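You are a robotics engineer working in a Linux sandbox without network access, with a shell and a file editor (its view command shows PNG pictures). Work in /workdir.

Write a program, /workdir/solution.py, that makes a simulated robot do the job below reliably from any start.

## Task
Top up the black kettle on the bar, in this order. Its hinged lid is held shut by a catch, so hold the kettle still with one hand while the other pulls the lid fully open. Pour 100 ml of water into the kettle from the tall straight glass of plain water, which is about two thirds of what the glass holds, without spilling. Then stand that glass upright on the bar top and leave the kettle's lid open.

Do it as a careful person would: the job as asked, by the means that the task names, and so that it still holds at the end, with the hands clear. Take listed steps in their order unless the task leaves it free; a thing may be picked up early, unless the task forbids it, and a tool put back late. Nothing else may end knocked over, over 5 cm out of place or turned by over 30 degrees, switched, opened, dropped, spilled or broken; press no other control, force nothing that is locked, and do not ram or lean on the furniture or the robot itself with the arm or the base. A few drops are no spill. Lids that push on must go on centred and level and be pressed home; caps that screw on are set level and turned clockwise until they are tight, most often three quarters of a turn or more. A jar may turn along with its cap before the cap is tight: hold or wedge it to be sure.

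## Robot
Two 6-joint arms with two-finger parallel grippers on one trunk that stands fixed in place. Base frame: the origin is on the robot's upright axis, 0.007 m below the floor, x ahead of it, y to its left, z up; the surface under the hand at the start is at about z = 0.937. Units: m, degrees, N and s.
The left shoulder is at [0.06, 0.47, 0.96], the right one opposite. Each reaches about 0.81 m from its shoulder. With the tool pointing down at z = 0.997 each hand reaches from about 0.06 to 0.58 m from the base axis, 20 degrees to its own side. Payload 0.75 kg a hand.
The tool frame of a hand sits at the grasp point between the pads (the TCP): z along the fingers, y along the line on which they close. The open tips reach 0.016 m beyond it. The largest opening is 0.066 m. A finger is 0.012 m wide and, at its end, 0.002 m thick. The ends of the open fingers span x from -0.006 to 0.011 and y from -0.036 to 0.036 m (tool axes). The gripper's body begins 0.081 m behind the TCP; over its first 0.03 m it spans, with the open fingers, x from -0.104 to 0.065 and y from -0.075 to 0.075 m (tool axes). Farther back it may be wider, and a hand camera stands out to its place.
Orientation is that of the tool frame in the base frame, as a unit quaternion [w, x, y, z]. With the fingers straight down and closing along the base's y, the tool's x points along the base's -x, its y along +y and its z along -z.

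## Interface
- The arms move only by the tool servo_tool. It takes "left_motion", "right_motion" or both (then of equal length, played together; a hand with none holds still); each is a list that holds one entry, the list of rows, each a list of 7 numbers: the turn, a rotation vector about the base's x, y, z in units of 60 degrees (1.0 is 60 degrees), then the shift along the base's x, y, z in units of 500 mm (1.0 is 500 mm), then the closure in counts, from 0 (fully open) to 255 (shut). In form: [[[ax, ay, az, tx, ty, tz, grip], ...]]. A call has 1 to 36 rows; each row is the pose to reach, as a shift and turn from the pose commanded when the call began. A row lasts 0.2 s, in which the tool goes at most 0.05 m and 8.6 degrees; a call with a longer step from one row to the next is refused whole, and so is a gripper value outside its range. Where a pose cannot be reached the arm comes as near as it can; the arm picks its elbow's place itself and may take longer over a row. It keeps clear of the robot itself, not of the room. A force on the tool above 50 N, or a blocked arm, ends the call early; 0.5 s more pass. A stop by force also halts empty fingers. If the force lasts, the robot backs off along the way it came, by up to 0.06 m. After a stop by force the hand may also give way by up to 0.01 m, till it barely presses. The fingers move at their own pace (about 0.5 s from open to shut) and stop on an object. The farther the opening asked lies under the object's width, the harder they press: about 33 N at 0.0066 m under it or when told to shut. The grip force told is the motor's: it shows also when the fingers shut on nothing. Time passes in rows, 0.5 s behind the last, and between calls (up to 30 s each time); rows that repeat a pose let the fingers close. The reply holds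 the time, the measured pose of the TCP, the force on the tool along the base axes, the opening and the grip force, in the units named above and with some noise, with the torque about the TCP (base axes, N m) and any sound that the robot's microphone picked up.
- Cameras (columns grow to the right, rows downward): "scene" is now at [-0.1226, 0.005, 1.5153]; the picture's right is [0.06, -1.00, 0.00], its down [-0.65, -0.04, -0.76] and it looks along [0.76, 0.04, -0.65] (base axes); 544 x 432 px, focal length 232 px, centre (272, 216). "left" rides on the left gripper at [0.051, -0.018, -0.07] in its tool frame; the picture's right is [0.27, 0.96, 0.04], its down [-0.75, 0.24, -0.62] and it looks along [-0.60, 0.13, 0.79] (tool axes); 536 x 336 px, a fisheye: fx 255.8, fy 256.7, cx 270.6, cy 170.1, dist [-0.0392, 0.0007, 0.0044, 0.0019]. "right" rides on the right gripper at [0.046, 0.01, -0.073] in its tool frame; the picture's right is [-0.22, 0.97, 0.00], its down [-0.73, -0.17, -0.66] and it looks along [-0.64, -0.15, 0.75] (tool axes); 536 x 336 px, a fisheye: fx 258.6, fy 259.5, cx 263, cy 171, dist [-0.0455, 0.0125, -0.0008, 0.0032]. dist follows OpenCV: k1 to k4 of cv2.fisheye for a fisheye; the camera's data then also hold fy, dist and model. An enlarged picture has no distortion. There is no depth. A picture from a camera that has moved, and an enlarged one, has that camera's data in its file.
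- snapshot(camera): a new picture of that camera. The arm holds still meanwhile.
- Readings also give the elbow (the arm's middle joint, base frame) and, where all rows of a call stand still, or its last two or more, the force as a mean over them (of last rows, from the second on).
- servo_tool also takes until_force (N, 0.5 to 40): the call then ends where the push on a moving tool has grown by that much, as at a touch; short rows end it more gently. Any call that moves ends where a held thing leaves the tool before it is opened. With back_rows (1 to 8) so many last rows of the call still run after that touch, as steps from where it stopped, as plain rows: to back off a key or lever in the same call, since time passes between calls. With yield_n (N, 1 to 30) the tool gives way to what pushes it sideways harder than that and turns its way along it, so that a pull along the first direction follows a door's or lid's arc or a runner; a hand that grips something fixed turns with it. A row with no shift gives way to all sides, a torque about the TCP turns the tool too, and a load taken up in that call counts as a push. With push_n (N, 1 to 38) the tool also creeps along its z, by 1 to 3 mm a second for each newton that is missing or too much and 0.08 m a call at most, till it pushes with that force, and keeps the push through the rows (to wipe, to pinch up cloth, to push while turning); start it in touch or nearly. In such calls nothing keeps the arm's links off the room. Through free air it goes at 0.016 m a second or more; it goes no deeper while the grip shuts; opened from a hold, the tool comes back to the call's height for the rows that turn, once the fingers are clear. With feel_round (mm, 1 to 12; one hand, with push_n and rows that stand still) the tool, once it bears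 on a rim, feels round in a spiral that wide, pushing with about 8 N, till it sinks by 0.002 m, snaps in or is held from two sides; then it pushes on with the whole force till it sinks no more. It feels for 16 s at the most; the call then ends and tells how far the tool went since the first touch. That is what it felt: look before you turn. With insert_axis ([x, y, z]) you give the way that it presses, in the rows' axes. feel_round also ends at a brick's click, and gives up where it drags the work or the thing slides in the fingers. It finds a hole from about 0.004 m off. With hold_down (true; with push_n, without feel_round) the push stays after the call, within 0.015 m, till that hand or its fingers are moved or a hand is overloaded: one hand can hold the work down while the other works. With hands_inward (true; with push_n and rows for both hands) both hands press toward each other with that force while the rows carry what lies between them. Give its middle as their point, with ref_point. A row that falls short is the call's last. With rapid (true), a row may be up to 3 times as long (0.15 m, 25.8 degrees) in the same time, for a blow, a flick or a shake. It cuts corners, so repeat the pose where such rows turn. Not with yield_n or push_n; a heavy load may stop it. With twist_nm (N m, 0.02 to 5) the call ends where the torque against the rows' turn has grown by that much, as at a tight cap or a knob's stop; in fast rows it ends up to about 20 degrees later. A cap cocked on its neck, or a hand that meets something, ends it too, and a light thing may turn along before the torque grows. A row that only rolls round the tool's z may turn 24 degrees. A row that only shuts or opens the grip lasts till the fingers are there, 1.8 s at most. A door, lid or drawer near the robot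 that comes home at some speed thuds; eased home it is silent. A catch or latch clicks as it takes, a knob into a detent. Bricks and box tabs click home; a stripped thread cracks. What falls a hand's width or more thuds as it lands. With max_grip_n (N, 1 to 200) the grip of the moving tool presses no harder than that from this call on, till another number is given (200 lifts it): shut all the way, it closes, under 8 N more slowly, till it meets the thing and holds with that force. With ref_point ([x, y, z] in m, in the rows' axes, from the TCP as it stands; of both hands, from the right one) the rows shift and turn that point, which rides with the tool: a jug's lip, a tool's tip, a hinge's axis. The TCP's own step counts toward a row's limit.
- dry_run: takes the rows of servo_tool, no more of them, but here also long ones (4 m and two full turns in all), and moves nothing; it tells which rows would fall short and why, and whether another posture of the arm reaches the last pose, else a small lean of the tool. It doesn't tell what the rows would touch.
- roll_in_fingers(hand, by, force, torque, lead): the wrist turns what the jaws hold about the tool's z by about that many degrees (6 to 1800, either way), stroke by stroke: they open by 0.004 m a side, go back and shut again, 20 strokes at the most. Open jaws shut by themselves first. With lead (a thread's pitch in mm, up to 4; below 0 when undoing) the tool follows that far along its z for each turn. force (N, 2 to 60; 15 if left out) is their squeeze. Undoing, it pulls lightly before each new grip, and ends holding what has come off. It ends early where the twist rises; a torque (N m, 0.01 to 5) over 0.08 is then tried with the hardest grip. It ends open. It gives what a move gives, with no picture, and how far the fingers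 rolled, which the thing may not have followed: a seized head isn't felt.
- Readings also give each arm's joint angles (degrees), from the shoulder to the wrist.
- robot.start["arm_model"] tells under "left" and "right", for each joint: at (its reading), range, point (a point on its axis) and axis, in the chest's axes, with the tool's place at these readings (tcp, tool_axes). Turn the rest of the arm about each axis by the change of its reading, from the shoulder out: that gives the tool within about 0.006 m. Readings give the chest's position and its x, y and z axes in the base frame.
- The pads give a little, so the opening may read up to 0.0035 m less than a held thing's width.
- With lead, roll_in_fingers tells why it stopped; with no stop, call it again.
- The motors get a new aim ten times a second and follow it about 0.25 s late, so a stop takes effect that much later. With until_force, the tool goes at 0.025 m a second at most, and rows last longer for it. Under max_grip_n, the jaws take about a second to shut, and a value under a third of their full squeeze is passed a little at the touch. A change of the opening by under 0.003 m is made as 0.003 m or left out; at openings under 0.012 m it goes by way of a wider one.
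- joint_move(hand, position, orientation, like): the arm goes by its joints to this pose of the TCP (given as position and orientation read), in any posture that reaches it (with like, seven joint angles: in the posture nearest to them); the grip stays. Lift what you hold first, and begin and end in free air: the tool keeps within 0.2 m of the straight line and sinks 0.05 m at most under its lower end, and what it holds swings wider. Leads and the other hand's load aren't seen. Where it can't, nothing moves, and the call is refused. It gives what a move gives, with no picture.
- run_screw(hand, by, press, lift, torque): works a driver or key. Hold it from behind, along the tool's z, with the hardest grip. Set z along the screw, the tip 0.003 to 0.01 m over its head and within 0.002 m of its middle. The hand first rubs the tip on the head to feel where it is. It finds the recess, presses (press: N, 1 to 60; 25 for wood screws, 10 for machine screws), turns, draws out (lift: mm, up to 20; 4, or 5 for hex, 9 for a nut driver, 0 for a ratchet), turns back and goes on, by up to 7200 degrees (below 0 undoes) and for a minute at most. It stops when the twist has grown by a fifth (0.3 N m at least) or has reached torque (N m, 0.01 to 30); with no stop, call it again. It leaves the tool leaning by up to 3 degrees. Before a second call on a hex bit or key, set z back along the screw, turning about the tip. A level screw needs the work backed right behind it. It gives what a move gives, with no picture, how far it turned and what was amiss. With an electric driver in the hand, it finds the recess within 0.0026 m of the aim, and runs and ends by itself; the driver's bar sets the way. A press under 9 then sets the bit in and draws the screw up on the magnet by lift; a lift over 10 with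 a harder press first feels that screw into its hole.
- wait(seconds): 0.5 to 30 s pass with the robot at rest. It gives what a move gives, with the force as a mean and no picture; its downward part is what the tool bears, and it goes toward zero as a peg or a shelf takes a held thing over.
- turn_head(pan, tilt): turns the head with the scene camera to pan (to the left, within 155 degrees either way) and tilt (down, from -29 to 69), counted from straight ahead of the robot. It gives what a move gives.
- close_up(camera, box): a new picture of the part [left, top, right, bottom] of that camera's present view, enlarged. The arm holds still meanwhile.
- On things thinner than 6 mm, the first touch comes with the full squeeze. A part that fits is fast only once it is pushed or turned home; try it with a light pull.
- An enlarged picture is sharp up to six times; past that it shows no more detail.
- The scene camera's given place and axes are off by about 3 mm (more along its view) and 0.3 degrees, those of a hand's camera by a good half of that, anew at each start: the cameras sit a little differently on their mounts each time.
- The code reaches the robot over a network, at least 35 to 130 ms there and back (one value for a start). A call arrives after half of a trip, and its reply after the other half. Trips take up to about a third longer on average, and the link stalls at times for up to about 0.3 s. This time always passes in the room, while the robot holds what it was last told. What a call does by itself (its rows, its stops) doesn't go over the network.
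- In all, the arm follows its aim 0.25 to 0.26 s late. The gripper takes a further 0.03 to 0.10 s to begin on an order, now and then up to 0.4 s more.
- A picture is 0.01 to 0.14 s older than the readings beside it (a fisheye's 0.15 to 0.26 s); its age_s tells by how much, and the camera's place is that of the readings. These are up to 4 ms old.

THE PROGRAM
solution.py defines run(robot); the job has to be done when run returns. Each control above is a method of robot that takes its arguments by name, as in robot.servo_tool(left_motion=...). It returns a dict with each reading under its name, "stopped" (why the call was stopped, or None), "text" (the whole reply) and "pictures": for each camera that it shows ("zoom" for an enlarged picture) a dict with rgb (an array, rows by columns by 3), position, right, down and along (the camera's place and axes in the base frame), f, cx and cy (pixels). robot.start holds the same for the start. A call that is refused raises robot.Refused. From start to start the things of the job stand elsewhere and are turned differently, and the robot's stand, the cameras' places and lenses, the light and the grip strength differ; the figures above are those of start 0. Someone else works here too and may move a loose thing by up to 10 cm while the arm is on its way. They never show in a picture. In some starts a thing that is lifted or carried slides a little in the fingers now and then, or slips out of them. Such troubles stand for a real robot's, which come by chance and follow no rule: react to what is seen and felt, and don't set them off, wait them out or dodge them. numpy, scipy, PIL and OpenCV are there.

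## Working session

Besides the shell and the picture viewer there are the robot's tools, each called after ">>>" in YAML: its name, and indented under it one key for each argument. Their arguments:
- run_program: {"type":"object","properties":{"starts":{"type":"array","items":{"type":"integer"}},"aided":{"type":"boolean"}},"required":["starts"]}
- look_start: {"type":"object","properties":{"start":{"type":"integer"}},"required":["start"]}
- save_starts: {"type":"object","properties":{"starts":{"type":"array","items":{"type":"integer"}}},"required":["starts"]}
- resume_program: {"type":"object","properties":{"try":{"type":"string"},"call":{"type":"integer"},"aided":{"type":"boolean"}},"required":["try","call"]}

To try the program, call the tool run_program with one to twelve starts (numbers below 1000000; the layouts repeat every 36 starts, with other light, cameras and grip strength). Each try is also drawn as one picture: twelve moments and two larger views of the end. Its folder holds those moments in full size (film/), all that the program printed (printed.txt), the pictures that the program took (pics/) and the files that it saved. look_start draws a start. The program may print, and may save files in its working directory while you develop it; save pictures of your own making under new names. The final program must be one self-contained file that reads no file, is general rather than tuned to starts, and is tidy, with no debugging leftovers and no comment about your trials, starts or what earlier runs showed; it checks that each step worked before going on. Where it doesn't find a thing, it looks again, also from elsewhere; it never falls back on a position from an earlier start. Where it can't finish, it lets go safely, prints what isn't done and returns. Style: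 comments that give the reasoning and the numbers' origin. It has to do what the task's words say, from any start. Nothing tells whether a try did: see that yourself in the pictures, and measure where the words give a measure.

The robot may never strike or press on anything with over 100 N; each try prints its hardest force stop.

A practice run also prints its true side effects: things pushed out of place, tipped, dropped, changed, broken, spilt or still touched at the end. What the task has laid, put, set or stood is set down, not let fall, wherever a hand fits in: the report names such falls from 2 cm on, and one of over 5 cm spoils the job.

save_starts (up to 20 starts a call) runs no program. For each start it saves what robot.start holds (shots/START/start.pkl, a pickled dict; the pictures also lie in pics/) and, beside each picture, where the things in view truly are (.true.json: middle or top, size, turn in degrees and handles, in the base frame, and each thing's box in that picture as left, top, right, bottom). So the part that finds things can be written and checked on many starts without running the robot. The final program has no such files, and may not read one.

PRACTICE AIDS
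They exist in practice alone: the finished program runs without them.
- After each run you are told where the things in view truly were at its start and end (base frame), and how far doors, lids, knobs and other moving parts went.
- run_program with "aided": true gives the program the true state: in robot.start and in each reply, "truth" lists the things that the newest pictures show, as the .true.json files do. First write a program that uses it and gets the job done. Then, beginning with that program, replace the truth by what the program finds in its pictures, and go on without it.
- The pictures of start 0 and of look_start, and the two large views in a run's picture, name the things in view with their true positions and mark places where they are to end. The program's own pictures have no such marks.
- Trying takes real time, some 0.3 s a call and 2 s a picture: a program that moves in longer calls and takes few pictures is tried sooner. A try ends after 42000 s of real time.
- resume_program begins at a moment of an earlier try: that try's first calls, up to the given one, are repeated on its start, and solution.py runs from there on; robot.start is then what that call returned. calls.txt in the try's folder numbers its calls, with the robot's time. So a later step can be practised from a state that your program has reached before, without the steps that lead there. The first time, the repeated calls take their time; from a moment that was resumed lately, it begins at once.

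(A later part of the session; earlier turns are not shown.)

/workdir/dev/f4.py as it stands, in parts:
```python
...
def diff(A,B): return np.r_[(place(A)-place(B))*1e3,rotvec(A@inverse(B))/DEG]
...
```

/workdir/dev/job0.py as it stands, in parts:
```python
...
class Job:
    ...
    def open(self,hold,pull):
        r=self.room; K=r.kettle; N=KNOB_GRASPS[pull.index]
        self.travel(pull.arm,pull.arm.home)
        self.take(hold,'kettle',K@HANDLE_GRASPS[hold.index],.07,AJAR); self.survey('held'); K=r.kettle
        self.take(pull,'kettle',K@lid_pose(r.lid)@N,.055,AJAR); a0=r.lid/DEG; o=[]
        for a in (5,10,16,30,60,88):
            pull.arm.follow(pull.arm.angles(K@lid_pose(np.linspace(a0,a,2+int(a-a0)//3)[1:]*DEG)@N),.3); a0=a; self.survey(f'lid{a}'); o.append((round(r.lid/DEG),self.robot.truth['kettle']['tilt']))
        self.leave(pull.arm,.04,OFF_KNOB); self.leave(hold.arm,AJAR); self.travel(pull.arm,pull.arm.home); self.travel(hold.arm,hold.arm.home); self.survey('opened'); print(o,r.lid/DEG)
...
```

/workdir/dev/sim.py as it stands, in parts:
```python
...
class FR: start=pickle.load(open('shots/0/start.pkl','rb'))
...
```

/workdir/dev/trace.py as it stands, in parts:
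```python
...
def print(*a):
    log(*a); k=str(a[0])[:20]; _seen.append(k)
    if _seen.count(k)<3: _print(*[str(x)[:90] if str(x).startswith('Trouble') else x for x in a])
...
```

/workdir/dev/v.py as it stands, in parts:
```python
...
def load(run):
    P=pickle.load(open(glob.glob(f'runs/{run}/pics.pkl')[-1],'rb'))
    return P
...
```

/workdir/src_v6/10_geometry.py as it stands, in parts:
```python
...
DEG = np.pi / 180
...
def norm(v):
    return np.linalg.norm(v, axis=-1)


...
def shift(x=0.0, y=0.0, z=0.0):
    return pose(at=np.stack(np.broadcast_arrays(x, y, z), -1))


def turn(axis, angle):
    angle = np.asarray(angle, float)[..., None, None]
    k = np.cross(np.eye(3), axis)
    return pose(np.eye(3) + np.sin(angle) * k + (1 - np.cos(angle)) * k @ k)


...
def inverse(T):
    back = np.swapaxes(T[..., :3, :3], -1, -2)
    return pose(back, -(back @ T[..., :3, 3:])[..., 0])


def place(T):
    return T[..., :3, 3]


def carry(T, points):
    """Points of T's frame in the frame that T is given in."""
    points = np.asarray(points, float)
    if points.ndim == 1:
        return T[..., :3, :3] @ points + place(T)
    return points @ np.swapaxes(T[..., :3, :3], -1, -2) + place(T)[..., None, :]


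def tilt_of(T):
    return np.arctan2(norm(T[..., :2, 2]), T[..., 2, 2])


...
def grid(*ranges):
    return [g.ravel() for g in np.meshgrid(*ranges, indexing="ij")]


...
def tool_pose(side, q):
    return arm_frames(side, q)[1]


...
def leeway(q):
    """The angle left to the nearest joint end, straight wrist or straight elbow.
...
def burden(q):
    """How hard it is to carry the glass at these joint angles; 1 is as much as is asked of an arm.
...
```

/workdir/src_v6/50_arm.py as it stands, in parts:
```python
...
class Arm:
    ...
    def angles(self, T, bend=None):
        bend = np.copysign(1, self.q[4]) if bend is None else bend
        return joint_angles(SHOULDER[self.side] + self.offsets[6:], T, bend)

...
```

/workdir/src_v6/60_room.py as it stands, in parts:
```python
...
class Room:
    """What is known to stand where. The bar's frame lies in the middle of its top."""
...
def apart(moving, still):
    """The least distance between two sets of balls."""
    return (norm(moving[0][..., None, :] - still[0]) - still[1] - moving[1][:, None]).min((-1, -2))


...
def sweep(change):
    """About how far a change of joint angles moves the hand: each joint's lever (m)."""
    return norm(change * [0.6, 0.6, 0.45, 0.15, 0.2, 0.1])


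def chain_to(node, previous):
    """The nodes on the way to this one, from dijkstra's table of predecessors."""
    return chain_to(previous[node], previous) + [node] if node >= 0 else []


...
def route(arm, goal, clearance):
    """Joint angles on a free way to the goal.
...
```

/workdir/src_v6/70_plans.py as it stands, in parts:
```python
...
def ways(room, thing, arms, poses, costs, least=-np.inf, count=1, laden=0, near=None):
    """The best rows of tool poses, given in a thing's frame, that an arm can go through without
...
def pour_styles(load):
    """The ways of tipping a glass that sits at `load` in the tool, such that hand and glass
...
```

```bash
cd /workdir && cat src/70_plans.py
```

```text
# ---------------------------------------------------------------- grasps and plans
# The shoulders stand 0.94 m apart, so the kettle is near the end of one arm's reach and no
# single grasp suits every turn of it. Each step has a family of grasps with a cost each, and
# takes the best one that an arm can carry through.
STAND_OFF = 0.13  # from here the hand's camera sees the whole thing
AJAR = 0.046  # the opening for handle and knob: 12 mm to spare on either side
OVERPULL = FULLY_OPEN + 2 * DEG  # short of 75 degrees the lid falls shut again
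OFF_KNOB = shift(-0.02, 0, -0.03), shift(-0.03, 0, -0.08)  # backward, and away from the lid
PIVOT = shift(-0.03)  # pushed sideways at its handle, the kettle turns about this point
LIFT = shift(z=0.04)
LEAST_TILT, MOST_TILT = 20 * DEG, 86 * DEG  # of the glass, beside the kettle
Way = namedtuple("Way", "merit arm bend index poses q")


def aimed(at, heading, pitch):
    """The tool at a point, fingers closing level; the pads' middle is 2 mm off the TCP."""
    return pose(at=at) @ turn(Z, heading * DEG) @ turn(Y, (90 + pitch) * DEG) @ shift(-0.002)


def coming_in(grasps, near, dip=0.0):
    """Four poses for each grasp: for a first look, for a near look, half way in, and the grasp."""
    return grasps[:, None] @ shift([dip, 0, 0, 0], 0, [-STAND_OFF, -near, -near / 2, 0])


def fitting_kettle(entries, costs, lid=0.0):
    """Those grasps at which the open hand stays 4 mm off the kettle and 12 mm over the bar."""
    balls = hand_balls(AJAR)
    p = carry(entries, balls[:, :3])
    spare = (np.min([to_kettle(p, lid), to_switch(p), p[..., 2] - 0.008], 0) - balls[:, 3]).min((1, 2))
    return entries[spare > 0.004], (costs + 50 * np.maximum(0, 0.009 - spare))[spare > 0.004]


def handle_grasps(lid):
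    """Best is the upright bar, from behind, deep in the fingers, where they are wide, and low,
    so that a push does not tip the kettle. The top bar, taken from the side, is a poorer hold,
    but nearer when the handle points away."""
    height, heading, pitch, depth = grid([0.08, 0.1, 0.125], np.arange(80, 281, 10),
                                         [0, 12, 24, 36], [0.004, 0.02])
    upright = aimed(np.c_[0.132 - 0.064 * height, 0 * height, height], heading, pitch) @ shift(z=depth)
    costs = 0.25 * ((heading - 180) / 90) ** 2 + np.abs(pitch - 12) / 150 + 0.25 * (depth < 0.01)
    costs += 4 * (height - 0.09)
    heading, pitch, flip = grid(np.r_[80:131:10, 230:281:10], [0, 12, 24, 36], [1, -1])
    along = aimed(np.zeros(3), heading, pitch)[:, :3, 2]
    closing = unit(np.cross(X, along)) * flip[:, None]
    top = pose(np.stack([np.cross(closing, along), closing, along], -1), (0.091, 0, 0.18))
    return fitting_kettle(coming_in(np.r_[upright, top @ shift(-0.002)], 0.07),
                          np.r_[costs, np.full(len(top), 0.9)], lid)


def knob_grasps():
    """From the side, so that the hand can roll over with the lid. The hand's camera looks
    upward, so the first look is taken from 5 cm lower, where it sees the kettle's body."""
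    heading, pitch = grid(np.arange(0, 360, 6), [16, 22, 30, 40])
    return fitting_kettle(coming_in(aimed(KNOB, heading, pitch) @ shift(z=-0.002), 0.055, 0.05),
                          np.abs(pitch - 22) / 100)


def knob_pulls():
    """The knob's grasps, each followed by the swing and the way off, where these miss the handle."""
    (entries, costs), hand = knob_grasps(), hand_balls(AJAR)
    swing = lid_pose(np.linspace(0, OVERPULL, 7)[1:]) @ entries[:, -1:]
    poses = np.concatenate([entries, swing, swing[:, -1:] @ OFF_KNOB], 1)
    spare = (to_handle(carry(poses, hand[:, :3])) - hand[:, 3]).min((1, 2))
    return poses[spare > 0.007], (costs + 20 * np.maximum(0, 0.016 - spare))[spare > 0.007]


HANDLE_GRASPS = {lid: handle_grasps(lid) for lid in LID_RESTS}
KNOB_GRASPS, KNOB_PULLS = knob_grasps(), knob_pulls()


def ways(room, thing, arms, poses, costs, least=-np.inf, count=1, laden=0, near=None):
    """The best rows of tool poses, given in a thing's frame, that an arm can go through without
    a jump and 12 mm clear of all else. In the last `laden` poses it bears the glass.
    Among equals the posture wins that is nearest to the arm's present one, or to `near`."""
    postures, tools = [(arm, bend) for arm in arms for bend in (1, -1)], getattr(room, thing) @ poses
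    q = np.array([arm.angles(tools, bend) for arm, bend in postures])
    spare = leeway(q).min(-1)
    merit = np.minimum((spare + 4 * DEG) / (18 * DEG), 1) - costs
    if laden:
        share = burden(q[:, :, -laden:]).max(-1) / [[arm.strength] for arm, _ in postures]
        merit -= np.interp(share, [0.93, 0.97, 1, 1.025], [0, 0.12, 0.6, 1.5], right=np.inf)
    good = (spare > 6 * DEG) & (merit > least) & np.all(np.abs(np.diff(q, axis=2)) < 50 * DEG, (2, 3))
    rank = 0.12 * sweep(q[:, :, 0] - ([[arm.q] for arm, _ in postures] if near is None else near)) - merit
    ranking = np.argwhere(good)[np.argsort(rank[good])]
    ranked = (Way(merit[k, i], *postures[k], i, poses[i], q[k, i]) for k, i in ranking)

    def clear(way):  # the hand may come close to the thing itself, the forearm's six balls not
        centres, radii = arm_balls(way.arm.side, way.q, WIDE)
        centres += way.arm.offsets[6:]
        return (room.clearance((centres, radii), thing).min() > 0.012
                and room.clearance((centres[:, -6:], radii[-6:])).min() > 0.012)
    return list(islice(filter(clear, ranked), count))


def lookout(room, arm):
    """A tool pose high over the bar's side, from which the hand's camera sees behind the kettle."""
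    way = (carry(room.bar, [-0.1, 0.05, 0]) - SHOULDER[arm.side]) * [1, 1, 0]
    at = SHOULDER[arm.side] + unit(way) * np.clip(norm(way) - 0.33, 0.25, 0.42)
    return aimed([*at[:2], room.bar[2, 3] + 0.25], bearing(way) / DEG, 62)


def plan_opening(room, arms, merit):
    """The ways of the hand that holds the handle and of the one that swings the knob over. The
    catch's pull adds to what the friction reads as, so that arm's elbow has to be well folded."""
    pairs = []
    for holder, opener in (arms, arms[::-1]):
        pulls = [pull for pull in ways(room, "kettle", [opener], *KNOB_PULLS, merit, 25)
                 if pull.q[3, 2] - CRANK > (34 + 16 * merit) * DEG]
        holds = pulls and ways(room, "kettle", [holder], *HANDLE_GRASPS[room.lid], merit, 30)
        pairs += [(hold, pull) for hold in holds for pull in pulls]
    for hold, pull in sorted(pairs, key=lambda pair: -pair[0].merit - pair[1].merit):
        holding = arm_balls(hold.arm.side, hold.q[-1], 2 * HANDLE_RADIUS)
        if apart(arm_balls(pull.arm.side, pull.q, AJAR), holding).min() > 0.02:
            return hold, pull
    return None


def glass_ways(room, arm, load, least=-np.inf, near=None):
    """The best way, if any, to take the glass so that it sits at `load` in the tool, or to set
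    it down from there. Room beside the kettle is worth a turn away from the glass's x."""
    headings = np.arange(-180, 180, 5)
    entries = coming_in(turn(Z, headings * DEG) @ inverse(load), 0.08)
    poses, hand = np.concatenate([entries, LIFT @ entries[:, -1:]], 1), hand_balls(WIDE)
    centres = carry(inverse(room.kettle) @ room.glass @ poses, hand[:, :3])
    spare = (to_kettle(centres, room.lid) - hand[:, 3]).min((1, 2))
    costs = np.abs(headings) / 1000 + 10 * np.maximum(0, 0.04 - spare)
    return ways(room, "glass", [arm], poses, costs, least, laden=0 if room.carried else 2, near=near)


def tipped(heading, spin, gap, tilt):
    """The pouring glass in the kettle's frame. It swings round the near rim, `gap` away from it,
    with its lip 55 mm farther on: at the tilts that pour, just short of the kettle's middle."""
    return (turn(Z, heading) @ shift(-RIM_RADIUS, 0, RIM_HEIGHT) @ turn(Y, tilt)
            @ shift(-gap - glass_radius(GLASS_HEIGHT), 0, 0.055 - GLASS_HEIGHT) @ turn(Z, spin))


def pour_styles(load):
    """The ways of tipping a glass that sits at `load` in the tool, such that hand and glass
    miss the open kettle: their tool poses, their costs and their numbers for tipped()."""
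    heading, across, gap = grid(np.arange(0, 360, 10) * DEG, np.r_[-80:-39:10, 40:81:10] * DEG,
                                [0.022, 0.032, 0.042])
    styles, hand = np.c_[heading, across - bearing(load[2, :3]), gap], hand_balls(GLASS_GAP)
    poses = tipped(*styles.T[..., None], np.linspace(LEAST_TILT, MOST_TILT, 5)) @ inverse(load)
    spare = np.min([(to_kettle(carry(poses, centres), FULLY_OPEN) - radii).min((1, 2))
                    for centres, radii in ((hand[:, :3], hand[:, 3]), glass_balls(load))], 0)
    costs = 8 * (gap - gap.min()) + 50 * np.maximum(0, 0.02 - spare)
    return poses[spare > 0.01], costs[spare > 0.01], styles[spare > 0.01]


# The glass is taken near its centre of mass and deep in the fingers, where they are wide, so
# that it cannot swing. Lower down, the hand's camera would meet the bar.
GRIP_HEIGHT = 0.068
LOADS = inverse(aimed(GRIP_HEIGHT * Z, 0, np.array([18, 26, 14, 36])) @ shift(z=0.022))
POURS = [pour_styles(load)[:2] for load in LOADS]


def glass_grasps():
    """For sliding the glass over the bar: low, so that it does not tip; the fingertips reach
    farthest, but hold it less well."""
    heading, pitch, depth = grid(np.arange(0, 360, 10), [12, 16, 26], [-0.004, 0.004, 0.022])
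    height = np.interp(pitch, [12, 26], [0.069, 0.05])
    grasps = aimed(np.outer(height, Z), heading, pitch) @ shift(z=depth)
    return coming_in(grasps, 0.08), 0.1 * (pitch < 20) + 0.2 * (pitch < 14) + 600 * (0.022 - depth) ** 2


def glass_arm(room, arms):
    return min(arms, key=lambda arm: norm(place(room.glass) - SHOULDER[arm.side]))


def plan_draw(room, arms, berth):
    """The shortest way, if any, to slide the glass to where it can be lifted with ease: if it
    can be had, a place that is `berth` away from the kettle and from the kettle's home."""
    arm, kettles = glass_arm(room, arms), place(np.array([room.kettle, room.kettle_home]))
    length, angle = grid(np.arange(0.05, 0.3, 0.025), np.arange(-80, 81, 20) * DEG)
    moves = length[:, None] * turn(Z, bearing(SHOULDER[arm.side] - place(room.glass)) + angle)[:, :3, 0]
    lacking = np.maximum(0, berth - norm(place(room.glass) + moves[:, None] - kettles).min(1))
    for move in moves[np.argsort(length + 3 * lacking + 0.01 * np.abs(angle))]:
        path = pose(at=np.linspace(0, move, 5)) @ room.glass
        spare = room.distance(carry(path, np.outer([0.07, 0.14], Z)), "glass").min(1)
        if spare.min() > min(0.065, spare[0] - 0.002) and from_edge(room, path[-1]).min() > 0.08:
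            if glass_ways(room.but(glass=path[-1]), arm, LOADS[0], 0.8):
                for way in leading_ways(room, "glass", [arm], glass_grasps(), path):
                    return way
    return None


def plan_filling(room, arms, merit):
    """A way to take the glass such that it can also be poured, or else one that draws it nearer
    for that. Returns the way and whether it is the former."""
    arm = glass_arm(room, arms)
    pours = [(load, pour) for load, styles in zip(LOADS, POURS)
             for pour in ways(room.but(carried=True), "kettle", [arm], *styles, merit, laden=5)]
    for load, pour in pours:
        for way in glass_ways(room, arm, load, merit, pour.q[0]):
            return way, True
    way = plan_draw(room, arms, 0.22) if pours else None
    return way and (way, False)


def from_edge(room, poses):
    """How far these poses are from the bar's long and its short edges."""
    return BAR_HALF - np.abs(carry(inverse(room.bar), place(poses))[..., :2])


def has_room(room, kettles):
    """Whether kettles at these poses stand 3.5 cm from the bar's edge and the other things, or
    about as far as the kettle does now or did at home."""
    def spare(poses):
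        spots = carry(poses, [(0, 0, 0.145), (0.12, 0, 0.145), (0.05, -0.09, 0.145)])
        return np.c_[room.distance(spots, "kettle") - [0.08, 0.02, 0.025], from_edge(room, poses) - 0.08]
    known = spare(np.array([room.kettle, room.kettle_home])).min(0)
    return np.all(spare(kettles) > np.minimum(0.035, known - 0.008), -1)


def leading_ways(room, thing, arms, grasps, path):
    """The best way, if any, to grasp a thing, lead it along a path and let go of it."""
    moves, (entries, costs) = inverse(getattr(room, thing)) @ path, grasps
    poses = np.concatenate([entries, moves[1:] @ entries[:, -1:], moves[-1] @ entries[:, 2:0:-1]], 1)
    return ways(room, thing, arms, poses, costs)


def plan_spin(room, arms):
    """The way to turn the shut kettle on the spot by its knob, till its handle is in reach."""
    for angle in np.array([45, -45, 60, -60, 80, -80]) * DEG:
        path = room.kettle @ turn(Z, np.linspace(0, angle, 7))
        holds = ways(room.but(kettle=path[-1]), "kettle", arms, *HANDLE_GRASPS[room.lid], 0.4)
        if holds and has_room(room, path).all():
            for way in leading_ways(room, "kettle", arms, KNOB_GRASPS, path):
                return way
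    return None


def kettle_web(room, arms):
    """Poses that the kettle may take, its present one and its home first, and the cost of
    sliding it between neighbours: the way and 0.1 m a radian, all the dearer the poorer the
    best hold on the handle is there. The kettle has to be steered like a trailer: where more
    than about half of the way goes sideways, the round handle turns in the fingers."""
    steps = np.arange(-20, 21) * 0.03
    ahead, aside, angle = grid(steps, steps, np.arange(-180, 180, 15) * DEG)
    lattice = room.kettle_home @ PIVOT @ shift(ahead, aside) @ turn(Z, angle) @ inverse(PIVOT)
    nodes = np.r_[[room.kettle, room.kettle_home], lattice]
    reach = np.max([norm((place(nodes) - at)[:, :2]) for at in SHOULDER.values()], 0)
    nodes = nodes[has_room(room, nodes) & (reach < max(0.73, *reach[:2]) + 0.03)]
    sample = [part[::5] for part in HANDLE_GRASPS[room.lid]]
    holds = (ways(room.but(kettle=node), "kettle", arms, *sample) for node in nodes)
    toll = np.array([2 - hold[0].merit if hold else np.inf for hold in holds])

    pivots = nodes @ PIVOT
    a, b = KDTree(np.c_[place(pivots), 0.14 * nodes[:, :2, 0]]).query_pairs(0.068, output_type="ndarray").T
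    change = inverse(pivots[a]) @ pivots[b]
    angle = bearing(change[:, :3, 0])
    length = 0.001 + np.hypot(norm(place(change)), 0.1 * angle)
    skid = np.abs(place(turn(Z, -angle / 2) @ change)[:, 1])
    costs = (length + skid + 10 * np.maximum(0, skid - 0.45 * length)) * np.maximum(toll[a], toll[b])
    return nodes, csr_matrix((costs, (a, b)), (len(nodes),) * 2)


def plan_move(room, arms, suits):
    """The first slide toward the pose for the kettle that suits and is cheapest to get to and
    home from. Where the handle is out of reach at home, a pose close to it has to do."""
    nodes, web = kettle_web(room, arms)
    near = np.flatnonzero(room.astray(nodes) < 0.85)
    back = (dijkstra(web, False, near) + 0.5 * room.astray(nodes[near])[:, None]).min(0)
    there, previous = dijkstra(web, False, 0, True)
    costs = 0.8 * there + back
    for goal in np.argsort(costs)[:np.isfinite(costs).sum()]:
        if goal and suits(room.but(kettle=nodes[goal])):
            chain, options = chain_to(goal, previous), []
            for count, stop in enumerate(chain[1:], 2):  # how far one hold gets, against how good it is
                gain = there[stop] / there[goal] + 0.5 * (stop == goal)
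                found = leading_ways(room, "kettle", arms, HANDLE_GRASPS[room.lid], nodes[chain[:count]])
                options += [(gain * np.exp(1.5 * way.merit), stop, way) for way in found]
            if options:
                return max(options)[2]
    return None
```

```bash
cd /workdir && cat src/50_arm.py src/80_eyes.py
```

```text
# ---------------------------------------------------------------- one arm
WIDE = 0.066  # the hand's largest opening
MOST_LAG = np.array([1.5, 4.8, 3.5, 6, 6, 8]) * DEG  # of each joint behind its aim, if all is well
GIVE = np.array([0.6, 0.2, 0.3, 0.6, 0.3, 0.6]) * DEG  # of each joint under 1 N m, roughly
REST = shift(0.16, 0, 0.2) @ turn(Y, np.pi)  # of the tool from its shoulder: out of the head's view


def to_fingers(p, gap):
    """Roughly the distance to the two wedge-shaped fingers, in the tool frame."""
    x, y, z = p[..., 0] - 0.002, np.abs(p[..., 1]) - gap / 2, p[..., 2]
    return np.max([np.abs(x) - np.interp(z, [-0.08, -0.05, 0.016], [0.024, 0.03, 0.006]),
                   np.interp(z, [-0.08, 0.016], [0.009, 0]) - y,
                   y - np.interp(z, [-0.04, 0.016], [0.026, 0.002]), z - 0.016, -0.08 - z], 0)


class Arm:
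    """Moves one arm along paths of true joint angles, and learns how its readings are off."""

    def __init__(self, robot, readings, side):
        self.robot, self.readings, self.side, self.other = robot, readings, side, None
        self.mount = inverse(self.read_pose()) @ View(robot.start["pictures"][side]).camera
        # What has to be added to the readings: six joint angles and a shift. Seen against
        # the kettle, nearly all of the "2 to 6 degrees" sits in the waist and the wrist.
        self.offsets = np.zeros(9)
        self.doubt = np.diag(np.r_[np.array([0.9, 0.3, 0.3, 2.2, 2, 2.4]) * DEG, [0.003] * 3] ** 2)
        self.aim = self.read_angles() - np.array([0, 0.2, 0.3, 0, 0, 0]) * DEG  # sag at rest
        self.aim_known, self.closure = True, 0
        self.last_gap = self.gap  # when the fingers last gripped, or what they hold was looked at
        self.rest = self.angles(pose(at=SHOULDER[side]) @ REST, 1)
        self.load = None  # the glass's pose in the tool frame while it is held
        self.strength = 1.0  # the burden that it is trusted with

    def reading(self, name):
        return self.readings[f"{self.side}_{name}"]

    def read_pose(self):
        axes = Rotation.from_quat(np.roll(self.reading("orientation"), -1)).as_matrix()
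        return pose(axes, self.reading("position"))

    def read_angles(self):
        q = np.delete(self.reading("joint angles"), 2) * DEG * SENSE[self.side]
        finer = joint_angles(SHOULDER[self.side], self.read_pose(), 1)  # the pose has more digits
        return np.r_[finer[:3], q[3:]] if q[2] > CRANK + 10 * DEG else q

    @property
    def gap(self):
        return self.reading("finger_gap")

    @property
    def q(self):
        return self.read_angles() + self.offsets[:6]

    @property
    def tool(self):
        return shift(*self.offsets[6:]) @ tool_pose(self.side, self.q)

    @property
    def stalled(self):
        return self.read_angles()[1] - self.aim[1] > MOST_LAG[1]

    @property
    def propped(self):  # in free air a laden hand hangs at least 7 mm under its aim
        return self.read_pose()[2, 3] > tool_pose(self.side, self.aim)[2, 3]

    @property
    def wound_up(self):  # a free wrist trails by 1.4 degrees at most; from 2.5 on it tips the kettle
        return norm((self.read_angles() - self.aim)[3:]) > 1.8 * DEG

    def angles(self, T, bend=None):
        bend = np.copysign(1, self.q[4]) if bend is None else bend
        return joint_angles(SHOULDER[self.side] + self.offsets[6:], T, bend)

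    def balls(self, q):
        centres, radii = arm_balls(self.side, q, self.gap)
        if self.load is not None:
            more = glass_balls(tool_pose(self.side, q) @ self.load)
            centres, radii = np.concatenate([centres, more[0]], -2), np.r_[radii, more[1]]
        return centres + self.offsets[6:], radii

    def trail(self, q, way, before):
        """How far each joint comes to rest from its aim after moving this way.

        Friction makes a dead band, widest in the shoulder, where it grows with the moment
        that is lifted. The degrees were read off the joints in free air.
        """
        own, held = np.array(moments(q)) * [1, self.load is not None]
        rising = np.array([-0.2, 0.25 + 0.13 * held, -0.25 + 0.2 * held, -0.2, -0.15, -0.1]) * DEG
        falling = np.array([0.15, 1.6 + 0.18 * own + 0.25 * held, 0.95 + 0.2 * held, 0.1, 0.25, 0.1]) * DEG
        return np.where(way > 0.03 * DEG, rising, np.where(way < -0.03 * DEG, falling, before))

    def follow(self, path, speed):
        """Go through these joint angles at a share of the top speed."""
        path = np.reshape(path, (-1, 6))
        if np.isnan(path).any():
            raise Trouble(f"the {self.side} hand cannot reach that far")
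        q, aims = self.read_angles(), [self.aim]
        for target in path[path[:, 4] != 0] - self.offsets[:6]:
            aim = target - self.trail(target, target - q, q - aims[-1])
            if aim[4] * aims[-1][4] < 0:
                self.play(aims[1:])
                self.jump(aim)
                aims = [self.aim]
            A, B = tool_pose(self.side, [aims[-1], aim])
            rows = max(norm(place(B) - place(A)) / 0.04, norm(rotvec(B @ inverse(A))) / (7.5 * DEG),
                       np.abs(aim - aims[-1]).max() / (12 * DEG))
            aims += list(np.linspace(aims[-1], aim, 2 + int(rows / speed))[1:])
            q = target
        self.play(aims[1:])

    def play(self, aims):
        for first in range(0, len(aims), 36):
            part = np.array(aims[first:first + 36])
            A, B = tool_pose(self.side, self.aim), tool_pose(self.side, part)
            rows = np.c_[rotvec(B @ inverse(A)) / (60 * DEG), (place(B) - place(A)) / 0.5,
                         np.full(len(B), self.closure)]
            self.take_in(self.robot.servo_tool(**{f"{self.side}_motion": [rows.tolist()]}), part[-1])

    def jump(self, aim):
        """A short move by the joints. Unlike rows it can pass through a straight wrist, and it
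        is absolute, so the aim is known again after it. If it is refused, rows have to do."""
        T = tool_pose(self.side, aim)
        try:
            reply = self.robot.joint_move(
                hand=self.side, position=place(T).tolist(),
                orientation=np.roll(Rotation.from_matrix(T[:3, :3]).as_quat(), 1).tolist(),
                like=np.insert(aim * SENSE[self.side] / DEG, 2, 0).tolist())
        except self.robot.Refused:
            return
        self.aim_known = True
        self.take_in(reply, aim)

    def take_in(self, reply, aim):
        """Take in the reply to a move. To fall short by little more than the dead band is no harm."""
        self.readings.update(reply)
        self.aim = aim
        if reply["stopped"]:
            for arm in self, self.other:  # a stop makes both arms aim at where they are
                arm.aim, arm.aim_known = arm.read_angles(), False
            raise Trouble(reply["stopped"])
        if "out of reach" in reply["text"]:
            self.aim_known = False
            if np.any(np.abs(self.read_angles() - aim) > MOST_LAG):
                self.aim = self.read_angles()
                raise Trouble(f"the {self.side} hand fell short")

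    def glide_through(self, poses, speed):
        path = np.concatenate([glide(A, B) for A, B in zip(poses, poses[1:])])
        self.follow(self.angles(path), speed)

    def glide_to(self, T, speed=0.5):
        self.glide_through([self.tool, T], speed)

    def wait(self, seconds):
        self.readings.update(self.robot.wait(seconds=seconds))

    def settle(self, T, within=0.004):
        """Nudge the joints till the tool is at T, within so much along each of its axes. What is
        near enough is left alone, since a joint that turns back has to cross its dead band."""
        for _ in range(4):
            miss = carry(inverse(T), place(self.tool))
            if np.all(np.abs(miss) < within):
                break
            goal = self.angles(T @ shift(*(miss * (np.abs(miss) < within))))
            short, slack = np.clip(goal - self.q, -2 * DEG, 2 * DEG), self.read_angles() - self.aim
            short *= np.abs(short) > np.array([0.06, 0.12, 0.15, 0.4, 0.3, 0.4]) * DEG
            # A joint that already pulls harder than the dead band says keeps that pull.
            band = self.trail(goal, short, slack)
            nudge = short + 0.9 * np.where((slack - band) * short > 0, slack - band, 0)
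            self.play([self.aim + nudge / 2, self.aim + nudge])

    def strain(self, T, force):
        """Aim such that the tool, if it is held at pose T, exerts about this force."""
        q, start = self.read_angles(), self.angles(T) - self.offsets[:6]
        levers = place(tool_pose(self.side, start + 1e-4 * np.eye(6)) - tool_pose(self.side, start)) / 1e-4
        target = start + GIVE * (levers @ force)
        aim = target - self.trail(start, target - q, q - self.aim)
        aim[1] = max(aim[1], self.read_angles()[1] - MOST_LAG[1])  # the shoulder can lift no harder
        self.ease_to(aim)

    def ease_to(self, aim):
        self.play(np.linspace(self.aim, aim, 5)[1:])

    def grip(self, opening):
        self.closure = round(255 * (1 - opening / WIDE))
        self.play([self.aim] * 2)
        self.last_gap = self.gap

    def view(self, unhidden=lambda points, eye: True):
        """A picture from the hand's camera, placed by the corrected readings."""
        self.wait(0.5)  # a fisheye's picture is 0.26 s old
        picture = dict(self.robot.snapshot(camera=self.side)["pictures"][self.side])
        tool, gap = self.tool, self.gap
        picture.update(zip(("right", "down", "along", "position"), (tool @ self.mount)[:3].T))

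        def past_fingers(points, eye):
            steps = np.minimum(np.arange(0.02, 0.125, 0.004)[:, None], norm(points - eye))
            rays = carry(inverse(tool), eye + steps[..., None] * unit(points - eye))
            return (to_fingers(rays, gap).min(0) > 0.003) & unhidden(points, eye)
        return View(picture, past_fingers)

    def seeming(self, T):
        """How each offset would make a thing at pose T seem to shift and turn, in its frame."""
        nudges = 1e-4 * np.eye(9)
        tools = pose(at=self.offsets[6:] + nudges[:, 6:]) @ tool_pose(self.side, self.q + nudges[:, :6])
        seen = inverse(T) @ self.tool @ inverse(tools) @ T
        return np.c_[place(seen), rotvec(seen)].T / 1e-4

    def freedom(self, T):
        """The rows for fit() that stand for the doubt about the offsets, which drift with posture."""
        self.doubt += np.diag(np.r_[np.array([0.1, 0.1, 0.1, 0.3, 0.3, 0.3]) * DEG, [0.0025] * 3] ** 2)
        return (self.seeming(T) @ np.linalg.cholesky(self.doubt)).T

    def calibrate(self, T, seen, spread):
        """A Kalman step: a thing known to be at pose T seemed to be at `seen`."""
        H, miss = self.seeming(T), inverse(T) @ seen
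        gain = self.doubt @ H.T @ np.linalg.inv(H @ self.doubt @ H.T + np.diag(spread) ** 2)
        self.offsets += gain @ np.r_[place(miss), rotvec(miss)]
        self.doubt -= gain @ H @ self.doubt


# ---------------------------------------------------------------- keeping an eye on the room
GOOD_MARK = 0.48  # right fits get 0.55 to 0.85, outlines on the wrong thing stay under 0.45
IN_VIEW = 0.72  # the share of a thing that has to show for it to be recognised
FAIR_MARK = 0.42  # enough where a thing is expected, and dark hands blur its outline


def box(low, high):
    return np.stack(grid(*zip(low, high)), -1)


EXTENT = {"kettle": box((-0.05, -0.15, -0.01), (0.05, 0.15, 0.3)),
          "glass": box((-0.04, -0.07, -0.01), (0.04, 0.07, 0.16))}


class Eyes:
    """Takes pictures and brings the room, the arms' offsets and the load up to date."""

    def __init__(self, robot, room, arms):
        self.robot, self.room, self.arms = robot, room, arms
        self.scene = View(robot.start["pictures"]["scene"])

    def turn_head(self, pan):
        self.robot.turn_head(pan=pan, tilt=38)
        self.scene = View(self.robot.snapshot(camera="scene")["pictures"]["scene"])

    def cover(self, thing, looking=None):
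        """The function that tells which points of a thing neither an arm nor the kettle hides."""
        balls = (arm.balls(arm.q) for arm in self.arms if arm is not looking)
        centres, radii = (np.concatenate(part) for part in zip(*balls))
        kettle, lid = self.room.kettle, self.room.lid

        def unhidden(points, eye):
            rays = unit(points - eye)
            along = np.clip(rays @ (centres - eye).T, 0, norm(points - eye)[:, None])
            free = np.all(norm(eye + along[..., None] * rays[:, None] - centres) > radii, 1)
            if thing == "kettle" or kettle is None:
                return free
            return free & in_sight(points, eye, lambda p: to_kettle(carry(inverse(kettle), p), lid), -0.002)
        return unhidden

    def enlarge(self, thing, points):
        """The View of the least part of the scene that holds these points."""
        at, size = self.scene.pixels(points), self.scene.size
        half = size / 2 * np.clip((np.ptp(at, axis=0) / size).max(), 1 / 6, 0.7)
        middle = np.clip((at.min(0) + at.max(0)) / 2, half, size - half)
        part = np.r_[middle - half, middle + half].round().tolist()
        return View(self.robot.close_up(camera="scene", box=part)["pictures"]["zoom"], self.cover(thing))

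    def close_up(self, thing, T):
        return self.enlarge(thing, place(T) + EXTENT[thing])

    def shape(self, thing):
        return kettle_shape(self.room.lid) if thing == "kettle" else glass_shape(self.room.level)

    def share_shown(self, view, thing, T):
        """The share of a thing's outline that lies in the picture and is not hidden."""
        points = carry(T, self.shape(thing)(carry(inverse(T), view.eye))[:, :3])
        return np.mean(view.shows(points) & self.cover(thing)(points, view.eye))

    def find_bar(self):
        for pan in (None, 0, -25, 25):
            if pan is not None:
                self.turn_head(pan)
            found = fit_bar(self.scene)
            if found.mark > GOOD_MARK:
                self.room.bar = found.pose
                return
        raise Trouble("the bar is not to be seen")

    def recognise(self, view, thing, guess):
        """Whether the thing shows near the guess; if so, the room takes it in."""
        room = self.room
        if thing == "glass":
            found, level = fit_glass(view, guess, room.level)
            if found.mark > GOOD_MARK:
                room.glass, room.level = pose(at=place(found.pose)), level
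        else:  # its size in the picture also tells the height of the bar, the first time
            found, lid = fit_kettle(view, guess, 0.012 if room.kettle is None else 0.0005)
            if found.mark > GOOD_MARK:
                room.kettle, room.lid, room.bar[2, 3] = found.pose, lid, found.pose[2, 3]
        return found.mark > GOOD_MARK

    def shows_at(self, thing, guess):
        """Whether the head's camera recognises the thing near the guess."""
        return (self.share_shown(self.scene, thing, guess) > IN_VIEW
                and self.recognise(self.close_up(thing, guess), thing, guess))

    def guesses(self, view, thing):
        """Up to two places on the bar where a picture may show the thing."""
        shape = round_kettle_shape if thing == "kettle" else self.shape(thing)
        fits = [fit(view, shape, guess, freedoms([0.006, 0.006, 0.003], 0), 200)
                for guess in likely_places(view, self.room.bar, shape, 8)]
        fits.sort(key=lambda found: -found.support)
        return [found.pose for found in fits[:2] if found.mark > 0.3]

    def search(self, thing):
        """Go over the bar in three enlarged parts; returns whether the thing was found."""
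        for middle in (-0.05, 0.3, -0.35) if thing == "kettle" else (0.2, -0.1, -0.35):
            part = box((-0.34, middle - 0.28, 0), (0.1, middle + 0.28, 0.2))
            view = self.enlarge(thing, carry(self.room.bar, part))
            if any(self.shows_at(thing, guess) for guess in self.guesses(view, thing)):
                return True
        return False

    def search_from(self, arm, thing):
        """Look for the thing with a hand's camera; returns whether it was found."""
        if thing == "glass":
            self.aim_at(arm, "kettle")
        view = arm.view(self.cover(thing, arm))
        return any(self.shows_at(thing, guess) or self.recognise(view, thing, guess)
                   for guess in self.guesses(view, thing))

    def miss(self, thing):
        """Give up the step, since a thing is not where it was. If it shows elsewhere, the
        hands will go round that place."""
        if not self.search(thing) and thing == "glass":
            self.room.glass = None
        raise Trouble(f"the {thing} is not seen where it was")

    def check(self, thing):
        """Make sure that nobody has moved a thing, as far as the hands let it be seen."""
        T = getattr(self.room, thing)
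        if self.share_shown(self.scene, thing, T) > 0.4:
            freedom = freedoms([0.004, 0.004, 0], [0, 0, 3])
            found = fit(self.close_up(thing, T), self.shape(thing), T, freedom)
            if found.mark < FAIR_MARK or norm(place(found.pose) - place(T)) > 0.015:
                self.miss(thing)
            if thing == "kettle":
                self.room.kettle = found.pose

    def held_kettle(self, arm):
        """The kettle's pose as it has swung round and tipped in these fingers, unless it is hidden."""
        T = self.room.kettle
        freedom = freedoms([0.006, 0.006, 0.002], [1.5, 1.5, 7], carry(inverse(T), place(arm.tool)))
        found = fit(self.close_up("kettle", T), self.shape("kettle"), T, freedom)
        return found.pose if found.mark > FAIR_MARK else T

    def aim_at(self, arm, thing):
        """Correct an arm's readings by how its camera sees a thing; returns whether it did.

        The kettle is the landmark. The glass shows its place better from close by than from
        the head, so there most of a sideways miss is put down to the glass.
        """
        view, T = arm.view(self.cover(thing, arm)), getattr(self.room, thing)
        loose = 0.008 if thing == "glass" else 0.001
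        freedom = np.r_[arm.freedom(T), freedoms([loose, loose, 0], 0)]
        found = strongest(fit(view, self.shape(thing), T, width * freedom) for width in (0.8, 1.6))
        if thing == "kettle":
            found = fit_in_depth(view, self.shape(thing), found)
        if found.mark < GOOD_MARK:
            return False
        in_tool = inverse(arm.tool) @ found.pose
        middle = shift(z=0.06) if thing == "glass" else shift(0.03, 0, 0.17)  # of what the camera sees
        turns = np.array([1, 1, 1e5] if thing == "glass" else [0.5, 0.5, 1]) * DEG
        arm.calibrate(T @ middle, found.pose @ middle, np.r_[loose, loose, 0.001, turns])
        if thing == "glass":
            self.room.glass = shift(*(place(arm.tool @ in_tool @ middle) - place(T))[:2]) @ T
        return True

    def check_load(self, arm):
        """See how the held glass sits in the fingers; returns the View and the glass's pose.
        After a slide of 15 mm it is nearly off the pads, and its water sinks out of the picture."""
        view, pinch = arm.view(), carry(LOADS[0], GRIP_HEIGHT * Z)
        above = GLASS_HEIGHT - carry(inverse(arm.load), pinch)[2]
        found = fit_held_glass(view, arm.tool @ arm.load, above, arm.gap > arm.last_gap + 0.00025)
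        arm.last_gap = arm.gap
        if found.mark < GOOD_MARK:
            raise Trouble("the glass is not to be seen in the hand")
        arm.load = inverse(arm.tool) @ found.pose
        slid = norm(carry(arm.load, GRIP_HEIGHT * Z) - pinch)
        if slid > 0.015:
            raise Trouble(f"the glass has slid by {1000 * slid:.0f} mm in the fingers")
        return view, found.pose

    def gauge(self, arm):
        """The level in the held glass. From so close it looks 1.5 mm lower than from the head."""
        arm.wait(1.5)  # till the water is still
        return read_level(*self.check_load(arm), self.room.level - 0.0015) + 0.0015
```

```bash
cd /workdir && sed -n 1,32p src/10_geometry.py; grep -n -A7 -E "^def (glide|standing|leeway|burden|grid)\b" src/10_geometry.py | cut -d- -f2- | grep -v '^-$'; cat dev/a25.py; cat dev/ed.py
```

```text
"""Top up the kettle: open its lid with both hands, pour in 100 ml, and stand the glass on the bar.

The steps, of which a fresh look at the bar tells which one is due:
1. If the two hands cannot both work at the kettle where it stands, slide it by its handle.
2. Hold the handle with one hand, and swing the lid to its stop with the other, by the knob.
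3. Take the glass and pour in stages, reading its water level between them. Stand it on the bar.
4. If the kettle was slid, slide it back to where and how it stood.

Bar, kettle and glass are found by fitting their known outlines to the pictures. The arms'
readings are some degrees off, so a hand's camera corrects them before each grasp.
Units are metres, radians and newtons, unless another one is named.
"""
from collections import namedtuple
from contextlib import suppress
from itertools import cycle, islice

import cv2
import numpy as np
from scipy import ndimage
from scipy.sparse import csr_matrix
from scipy.sparse.csgraph import dijkstra
from scipy.spatial import KDTree
from scipy.spatial.transform import Rotation

DEG = np.pi / 180
X, Y, Z = np.eye(3)


class Trouble(Exception):
    """A step did not work; the message says what was seen or felt."""


99:def standing(T, height):
    """The upright pose at this height that is nearest to T."""
    return shift(*place(T)[:2], height) @ turn(Z, bearing(T[:3, 0]))


104:def glide(A, B):
    """Poses on the straight way from A (left out) to B, 1 cm or 3 degrees apart."""
    spin, way = rotvec(B @ inverse(A)), place(B) - place(A)
    count = 1 + int(max(norm(way) / 0.01, norm(spin) / (3 * DEG)))
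    part = np.arange(1, count + 1)[:, None] / count
    return pose(Rotation.from_rotvec(part * spin).as_matrix() @ A[:3, :3], place(A) + part * way)


112:def grid(*ranges):
    return [g.ravel() for g in np.meshgrid(*ranges, indexing="ij")]


def to_segment(points, a, b):
    a, way = np.asarray(a), np.subtract(b, a)
    part = np.clip((points - a) @ way / (way @ way), 0, 1)
    return norm(points - a - part[..., None] * way)
165:def leeway(q):
    """The angle left to the nearest joint end, straight wrist or straight elbow.

    At a straight wrist a small turn of the tool swings two joints far round. Near a straight
    elbow the joints' friction reads as a force of 22 N / sin(fold), and 50 N stop the arm.
    """
    ends = np.minimum(q - LOWEST, HIGHEST - q).min(-1)
    straight = np.minimum(q[..., 2] - CRANK - 28 * DEG, np.abs(q[..., 4]) - 8 * DEG)
185:def burden(q):
    """How hard it is to carry the glass at these joint angles; 1 is as much as is asked of an arm.

    The shoulder's motor stalls when it has to lift about 11.6 N m. The glass also adds to the
    friction, which then reads as 35 N where the elbow is folded by 45 degrees.
    """
    fold = np.minimum(q[..., 2] - CRANK, 90 * DEG)
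    return np.maximum(sum(moments(q)) / 11.0, np.sqrt(np.sin(45 * DEG) / np.sin(fold)))
import glob,pickle,sys,re
exec(''.join(open(f).read() for f in sorted(glob.glob('/workdir/src/*.py'))))
D=[]
for pat in sys.argv[1:]:
  for f in sorted(glob.glob(f'runs/{pat}/pics.pkl')):
    P=[p for p in pickle.load(open(f,'rb')) if p['tag']=='gauge']
    k=[i for i,p in enumerate(P) if 'level' in p]
    if not k: continue
    a,b=P[k[0]-1],P[k[0]]; side=a['side']; i=int(side=='right'); A,B=a['tools'][i],b['tools'][i]; z0=a['room']['bar'][2,3]
    D.append((f[5:-9],side,A,B,a['guess'],b['guess'],a['room']))
    hs=np.arange(0,.121,.02); s=''
    for bend in(1,-1):
        q=joint_angles(SHOULDER[side],shift(z=hs)@A,bend)
        if bend==1: s+=f" q5 {np.round(q[::2,4]/DEG).astype(int)} q4 {np.round(q[::3,3]/DEG).astype(int)} b {burden(q).max():.2f}"
    qb=joint_angles(SHOULDER[side],B,1)
    print(f[14:-9],side[0],f"foot {b['guess'][2,3]-z0:.2f} d {norm((place(B)-place(A))[:2]):.2f}",s,np.round(qb[3:5]/DEG).astype(int))
pickle.dump(D,open('dev/carry.pkl','wb'))
import glob
def rep(f,a,b):
    f=glob.glob(f'/workdir/src/{f}*')[0] if f[0].isdigit() else '/workdir/'+f
    s=open(f).read(); assert s.count(a)==1,(f,s.count(a),a[:60]); open(f,'w').write(s.replace(a,b))
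def cut(f,a,z,b):
    """replace from a up to (not including) z"""
    f=glob.glob(f'/workdir/src/{f}*')[0] if f[0].isdigit() else '/workdir/'+f
    s=open(f).read(); assert s.count(a)==1,(f,s.count(a),a[:60]); i=s.index(a); j=s.index(z,i+1) if z else len(s); open(f,'w').write(s[:i]+b+s[j:])
```

```bash
cd /workdir && cat dev/sim.py | head -40; python3 -c "
import pickle;D=pickle.load(open('dev/carry.pkl','rb'));print(len(D),[d[0] for d in D]);print(D[0][6].keys())"
```

```text
import pickle,glob,time,sys
for f in sorted(glob.glob('src/*.py')): exec(open(f).read())
L=pickle.load(open('dev/layouts.pkl','rb'))
class FR: start=pickle.load(open('shots/0/start.pkl','rb'))
arms=[Arm(FR,dict(FR.start),s) for s in ('left','right')]
def mkroom(s):
    r=Room(); B,r.kettle,r.glass=L[s]; r.bar=shift(.011)@B; r.bar[2,3]=r.kettle[2,3]; return r
def desc(G):
    return f"({bearing(G[:3,2])/DEG%360:.0f},{-np.arcsin(G[2,2])/DEG:.0f},z{G[2,3]:.2f})"
40 ['037_start0', '037_start12', '037_start2', '037_start30', '038_start111', '038_start112', '038_start114', '038_start116', '038_start118', '038_start119', '038_start121', '039_start115', '039_start122', '039_start124', '039_start125', '039_start127', '039_start129', '039_start133', '040_start114', '040_start124', '040_start127', '040_start2', '041_start134', '041_start135', '041_start136', '041_start137', '041_start139', '041_start140', '041_start142', '042_start140', '042_start149', '042_start153', '042_start159', '042_start162', '042_start166', '042_start168', '053_start147', '053_start151', '053_start163', '053_start170']
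dict_keys(['bar', 'kettle', 'kettle_home', 'glass', 'lid', 'level', 'carried'])
```

```bash
cd /workdir && cat > dev/a27.py <<'EOF'
exec(open('dev/sim.py').read())
D=pickle.load(open('dev/carry.pkl','rb'))
class A2(Arm):
    gap=0.058
    @property
    def q(self): return self._q
arms=[A2(FR,dict(FR.start),s) for s in ('left','right')]
arms[0].other,arms[1].other=arms[1],arms[0]
def low_way(arm, goal, clearance):
    steps = np.arange(-14, 15) * 0.025
    x, y, angle = grid(steps, steps, np.arange(-120, 121, 8) * DEG)
    q = arm.angles(shift(x, y) @ arm.tool @ arm.load @ turn(Z, angle) @ inverse(arm.load))
    q = q[leeway(q) > 4 * DEG]
    q = np.r_[[arm.q], q[clearance(q) > min(0.025, clearance(arm.q) - 0.003)]]
    tools = tool_pose(arm.side, q)
    a, b = KDTree(np.c_[place(tools), 0.18 * tools[:, :2, 2]]).query_pairs(0.06, output_type="ndarray").T
    cost = sweep(q[a] - q[b])
    lengths, previous = dijkstra(csr_matrix((cost + 9 * (cost > 0.12), (a, b)), (len(q),) * 2), False, 0, True)
    return q[chain_to(np.argmin(sweep(q - goal) + 0.3 * lengths), previous)]
for name,side,A,B,ga,gb,rm in D:
    room=Room(); vars(room).update(rm); arm=arms[side=='right']
    for a in arms: a._q=a.rest; a.load=None
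    arm.load=inverse(A)@ga
    still=arm.other.balls(arm.other.q)
    qs=[arm.angles(A,b) for b in (1,-1)]; arm._q=max(qs,key=lambda q:np.nan_to_num(leeway(q),nan=-9))
    poses,costs,styles=pour_styles(arm.load)
    w=ways(room,'kettle',[arm],poses,costs,laden=5)
    if not w: print(name,'no pour'); continue
    goal=w[0].q[0]
    def clearance(q):
        balls = arm.balls(q)
        spare = np.minimum(room.clearance(balls), apart(balls, still))
        upright = tilt_of(tool_pose(arm.side, q) @ arm.load) < 42 * DEG
        borne = burden(q) < max(arm.strength, burden(arm.q), burden(goal)) + 0.03
        return np.where(upright & borne, spare, -1)
    def L_(p):
        G=tool_pose(side,np.r_[[arm.q],p]); return norm(np.diff(place(G),axis=0)).sum()
    try: d=L_(route(arm,goal,clearance))
    except Trouble: d=np.nan
    c0=clearance(arm.q)
    t=time.time(); p=low_way(arm,goal,clearance); t=time.time()-t; l=L_(p); q0=arm.q; arm._q=p[-1]
    try: r=L_(route(arm,goal,clearance))
    except Trouble: r=np.nan
    print(name[9:],side[0],f"c{c0:.3f} dir {d:.2f} low {l:.2f} n{len(p)} rest {r:.2f} q5 {q0[4]/DEG:.0f} {p[-1][4]/DEG:.0f} {goal[4]/DEG:.0f} {t:.1f}s")
EOF
python3 dev/a27.py
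```

```text
0 l c0.031 dir 0.09 low 0.02 n2 rest 0.09 q5 57 59 58 2.9s
12 l c0.041 dir 0.09 low 0.02 n2 rest 0.10 q5 32 30 22 2.4s
2 l c0.042 dir 0.18 low 0.07 n3 rest 0.14 q5 28 13 30 1.5s
30 l c0.043 dir 0.25 low 0.16 n6 rest 0.14 q5 33 14 22 2.5s
111 l c0.042 dir 0.28 low 0.12 n4 rest 0.21 q5 22 20 33 2.0s
112 l c0.042 dir 1.03 low 0.02 n2 rest 1.16 q5 27 24 -55 1.5s
114 l c0.040 dir 0.09 low 0.02 n2 rest 0.08 q5 27 25 19 1.6s
116 l c0.042 dir 0.19 low 0.08 n3 rest 0.28 q5 23 34 29 2.0s
118 l c0.033 dir 0.34 low 0.01 n3 rest 0.41 q5 25 43 28 2.1s
119 l c0.040 dir 0.17 low 0.04 n2 rest 0.15 q5 26 17 20 1.6s
121 l c0.040 dir 0.34 low 0.30 n10 rest 0.09 q5 59 38 23 2.0s
115 l c0.032 dir 0.19 low 0.03 n2 rest 0.18 q5 27 34 25 1.8s
122 l c0.031 dir 0.10 low 0.02 n2 rest 0.10 q5 25 12 22 1.5s
124 l c0.032 dir 0.18 low 0.11 n4 rest 0.09 q5 22 40 52 1.5s
125 l c0.033 dir 0.49 low 0.18 n6 rest 0.19 q5 41 16 48 2.9s
127 l c0.038 dir 0.49 low 0.18 n8 rest 0.35 q5 28 64 54 3.2s
129 l c0.033 dir 0.35 low 0.09 n4 rest 0.32 q5 33 53 41 2.5s
133 l c0.033 dir 0.43 low 0.36 n10 rest 0.12 q5 23 44 20 2.0s
114 l c0.030 dir 0.10 low 0.02 n2 rest 0.10 q5 26 24 22 1.5s
124 l c0.029 dir 0.61 low 0.08 n4 rest 0.78 q5 23 56 34 1.8s
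127 l c0.036 dir 0.40 low 0.19 n8 rest 0.55 q5 27 69 58 4.3s
2 l c0.031 dir 0.16 low 0.07 n3 rest 0.13 q5 22 30 22 1.5s
134 l c0.034 dir 0.43 low 0.17 n7 rest 0.37 q5 23 47 49 2.5s
135 l c0.031 dir 0.40 low 0.21 n8 rest 0.32 q5 41 48 45 2.5s
136 l c0.030 dir 0.26 low 0.00 n1 rest 0.25 q5 20 20 34 1.7s
137 l c0.031 dir 0.20 low 0.00 n2 rest 0.19 q5 41 41 17 2.0s
139 l c0.029 dir 0.28 low 0.08 n3 rest 0.22 q5 26 13 39 2.0s
140 l c0.031 dir 0.31 low 0.10 n4 rest 0.33 q5 32 47 38 3.4s
142 l c0.034 dir 0.69 low 0.19 n6 rest 0.58 q5 52 63 38 1.7s
140 l c0.033 dir 0.57 low 0.13 n4 rest 0.58 q5 59 53 26 2.9s
149 l c0.033 dir 0.26 low 0.17 n6 rest 0.20 q5 43 35 17 3.1s
153 l c0.032 dir 0.18 low 0.00 n1 rest 0.19 q5 22 22 22 1.5s
159 l c0.035 dir 0.57 low 0.45 n13 rest 0.08 q5 56 42 39 2.7s
162 l c0.025 dir 0.24 low 0.00 n1 rest 0.24 q5 24 24 30 1.5s
166 r c0.032 dir 0.10 low 0.08 n4 rest 0.08 q5 73 84 91 2.6s
168 r c0.029 dir 0.27 low 0.03 n2 rest 0.24 q5 25 32 41 1.8s
147 l c0.032 dir 0.37 low 0.23 n6 rest 0.14 q5 23 14 22 2.5s
151 l c0.031 dir 0.12 low 0.10 n5 rest 0.10 q5 67 28 21 1.8s
163 l c0.036 dir 0.38 low 0.15 n7 rest 0.35 q5 28 62 41 4.6s
170 l c0.037 dir 0.44 low 0.17 n7 rest 0.38 q5 22 47 49 2.5s
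```

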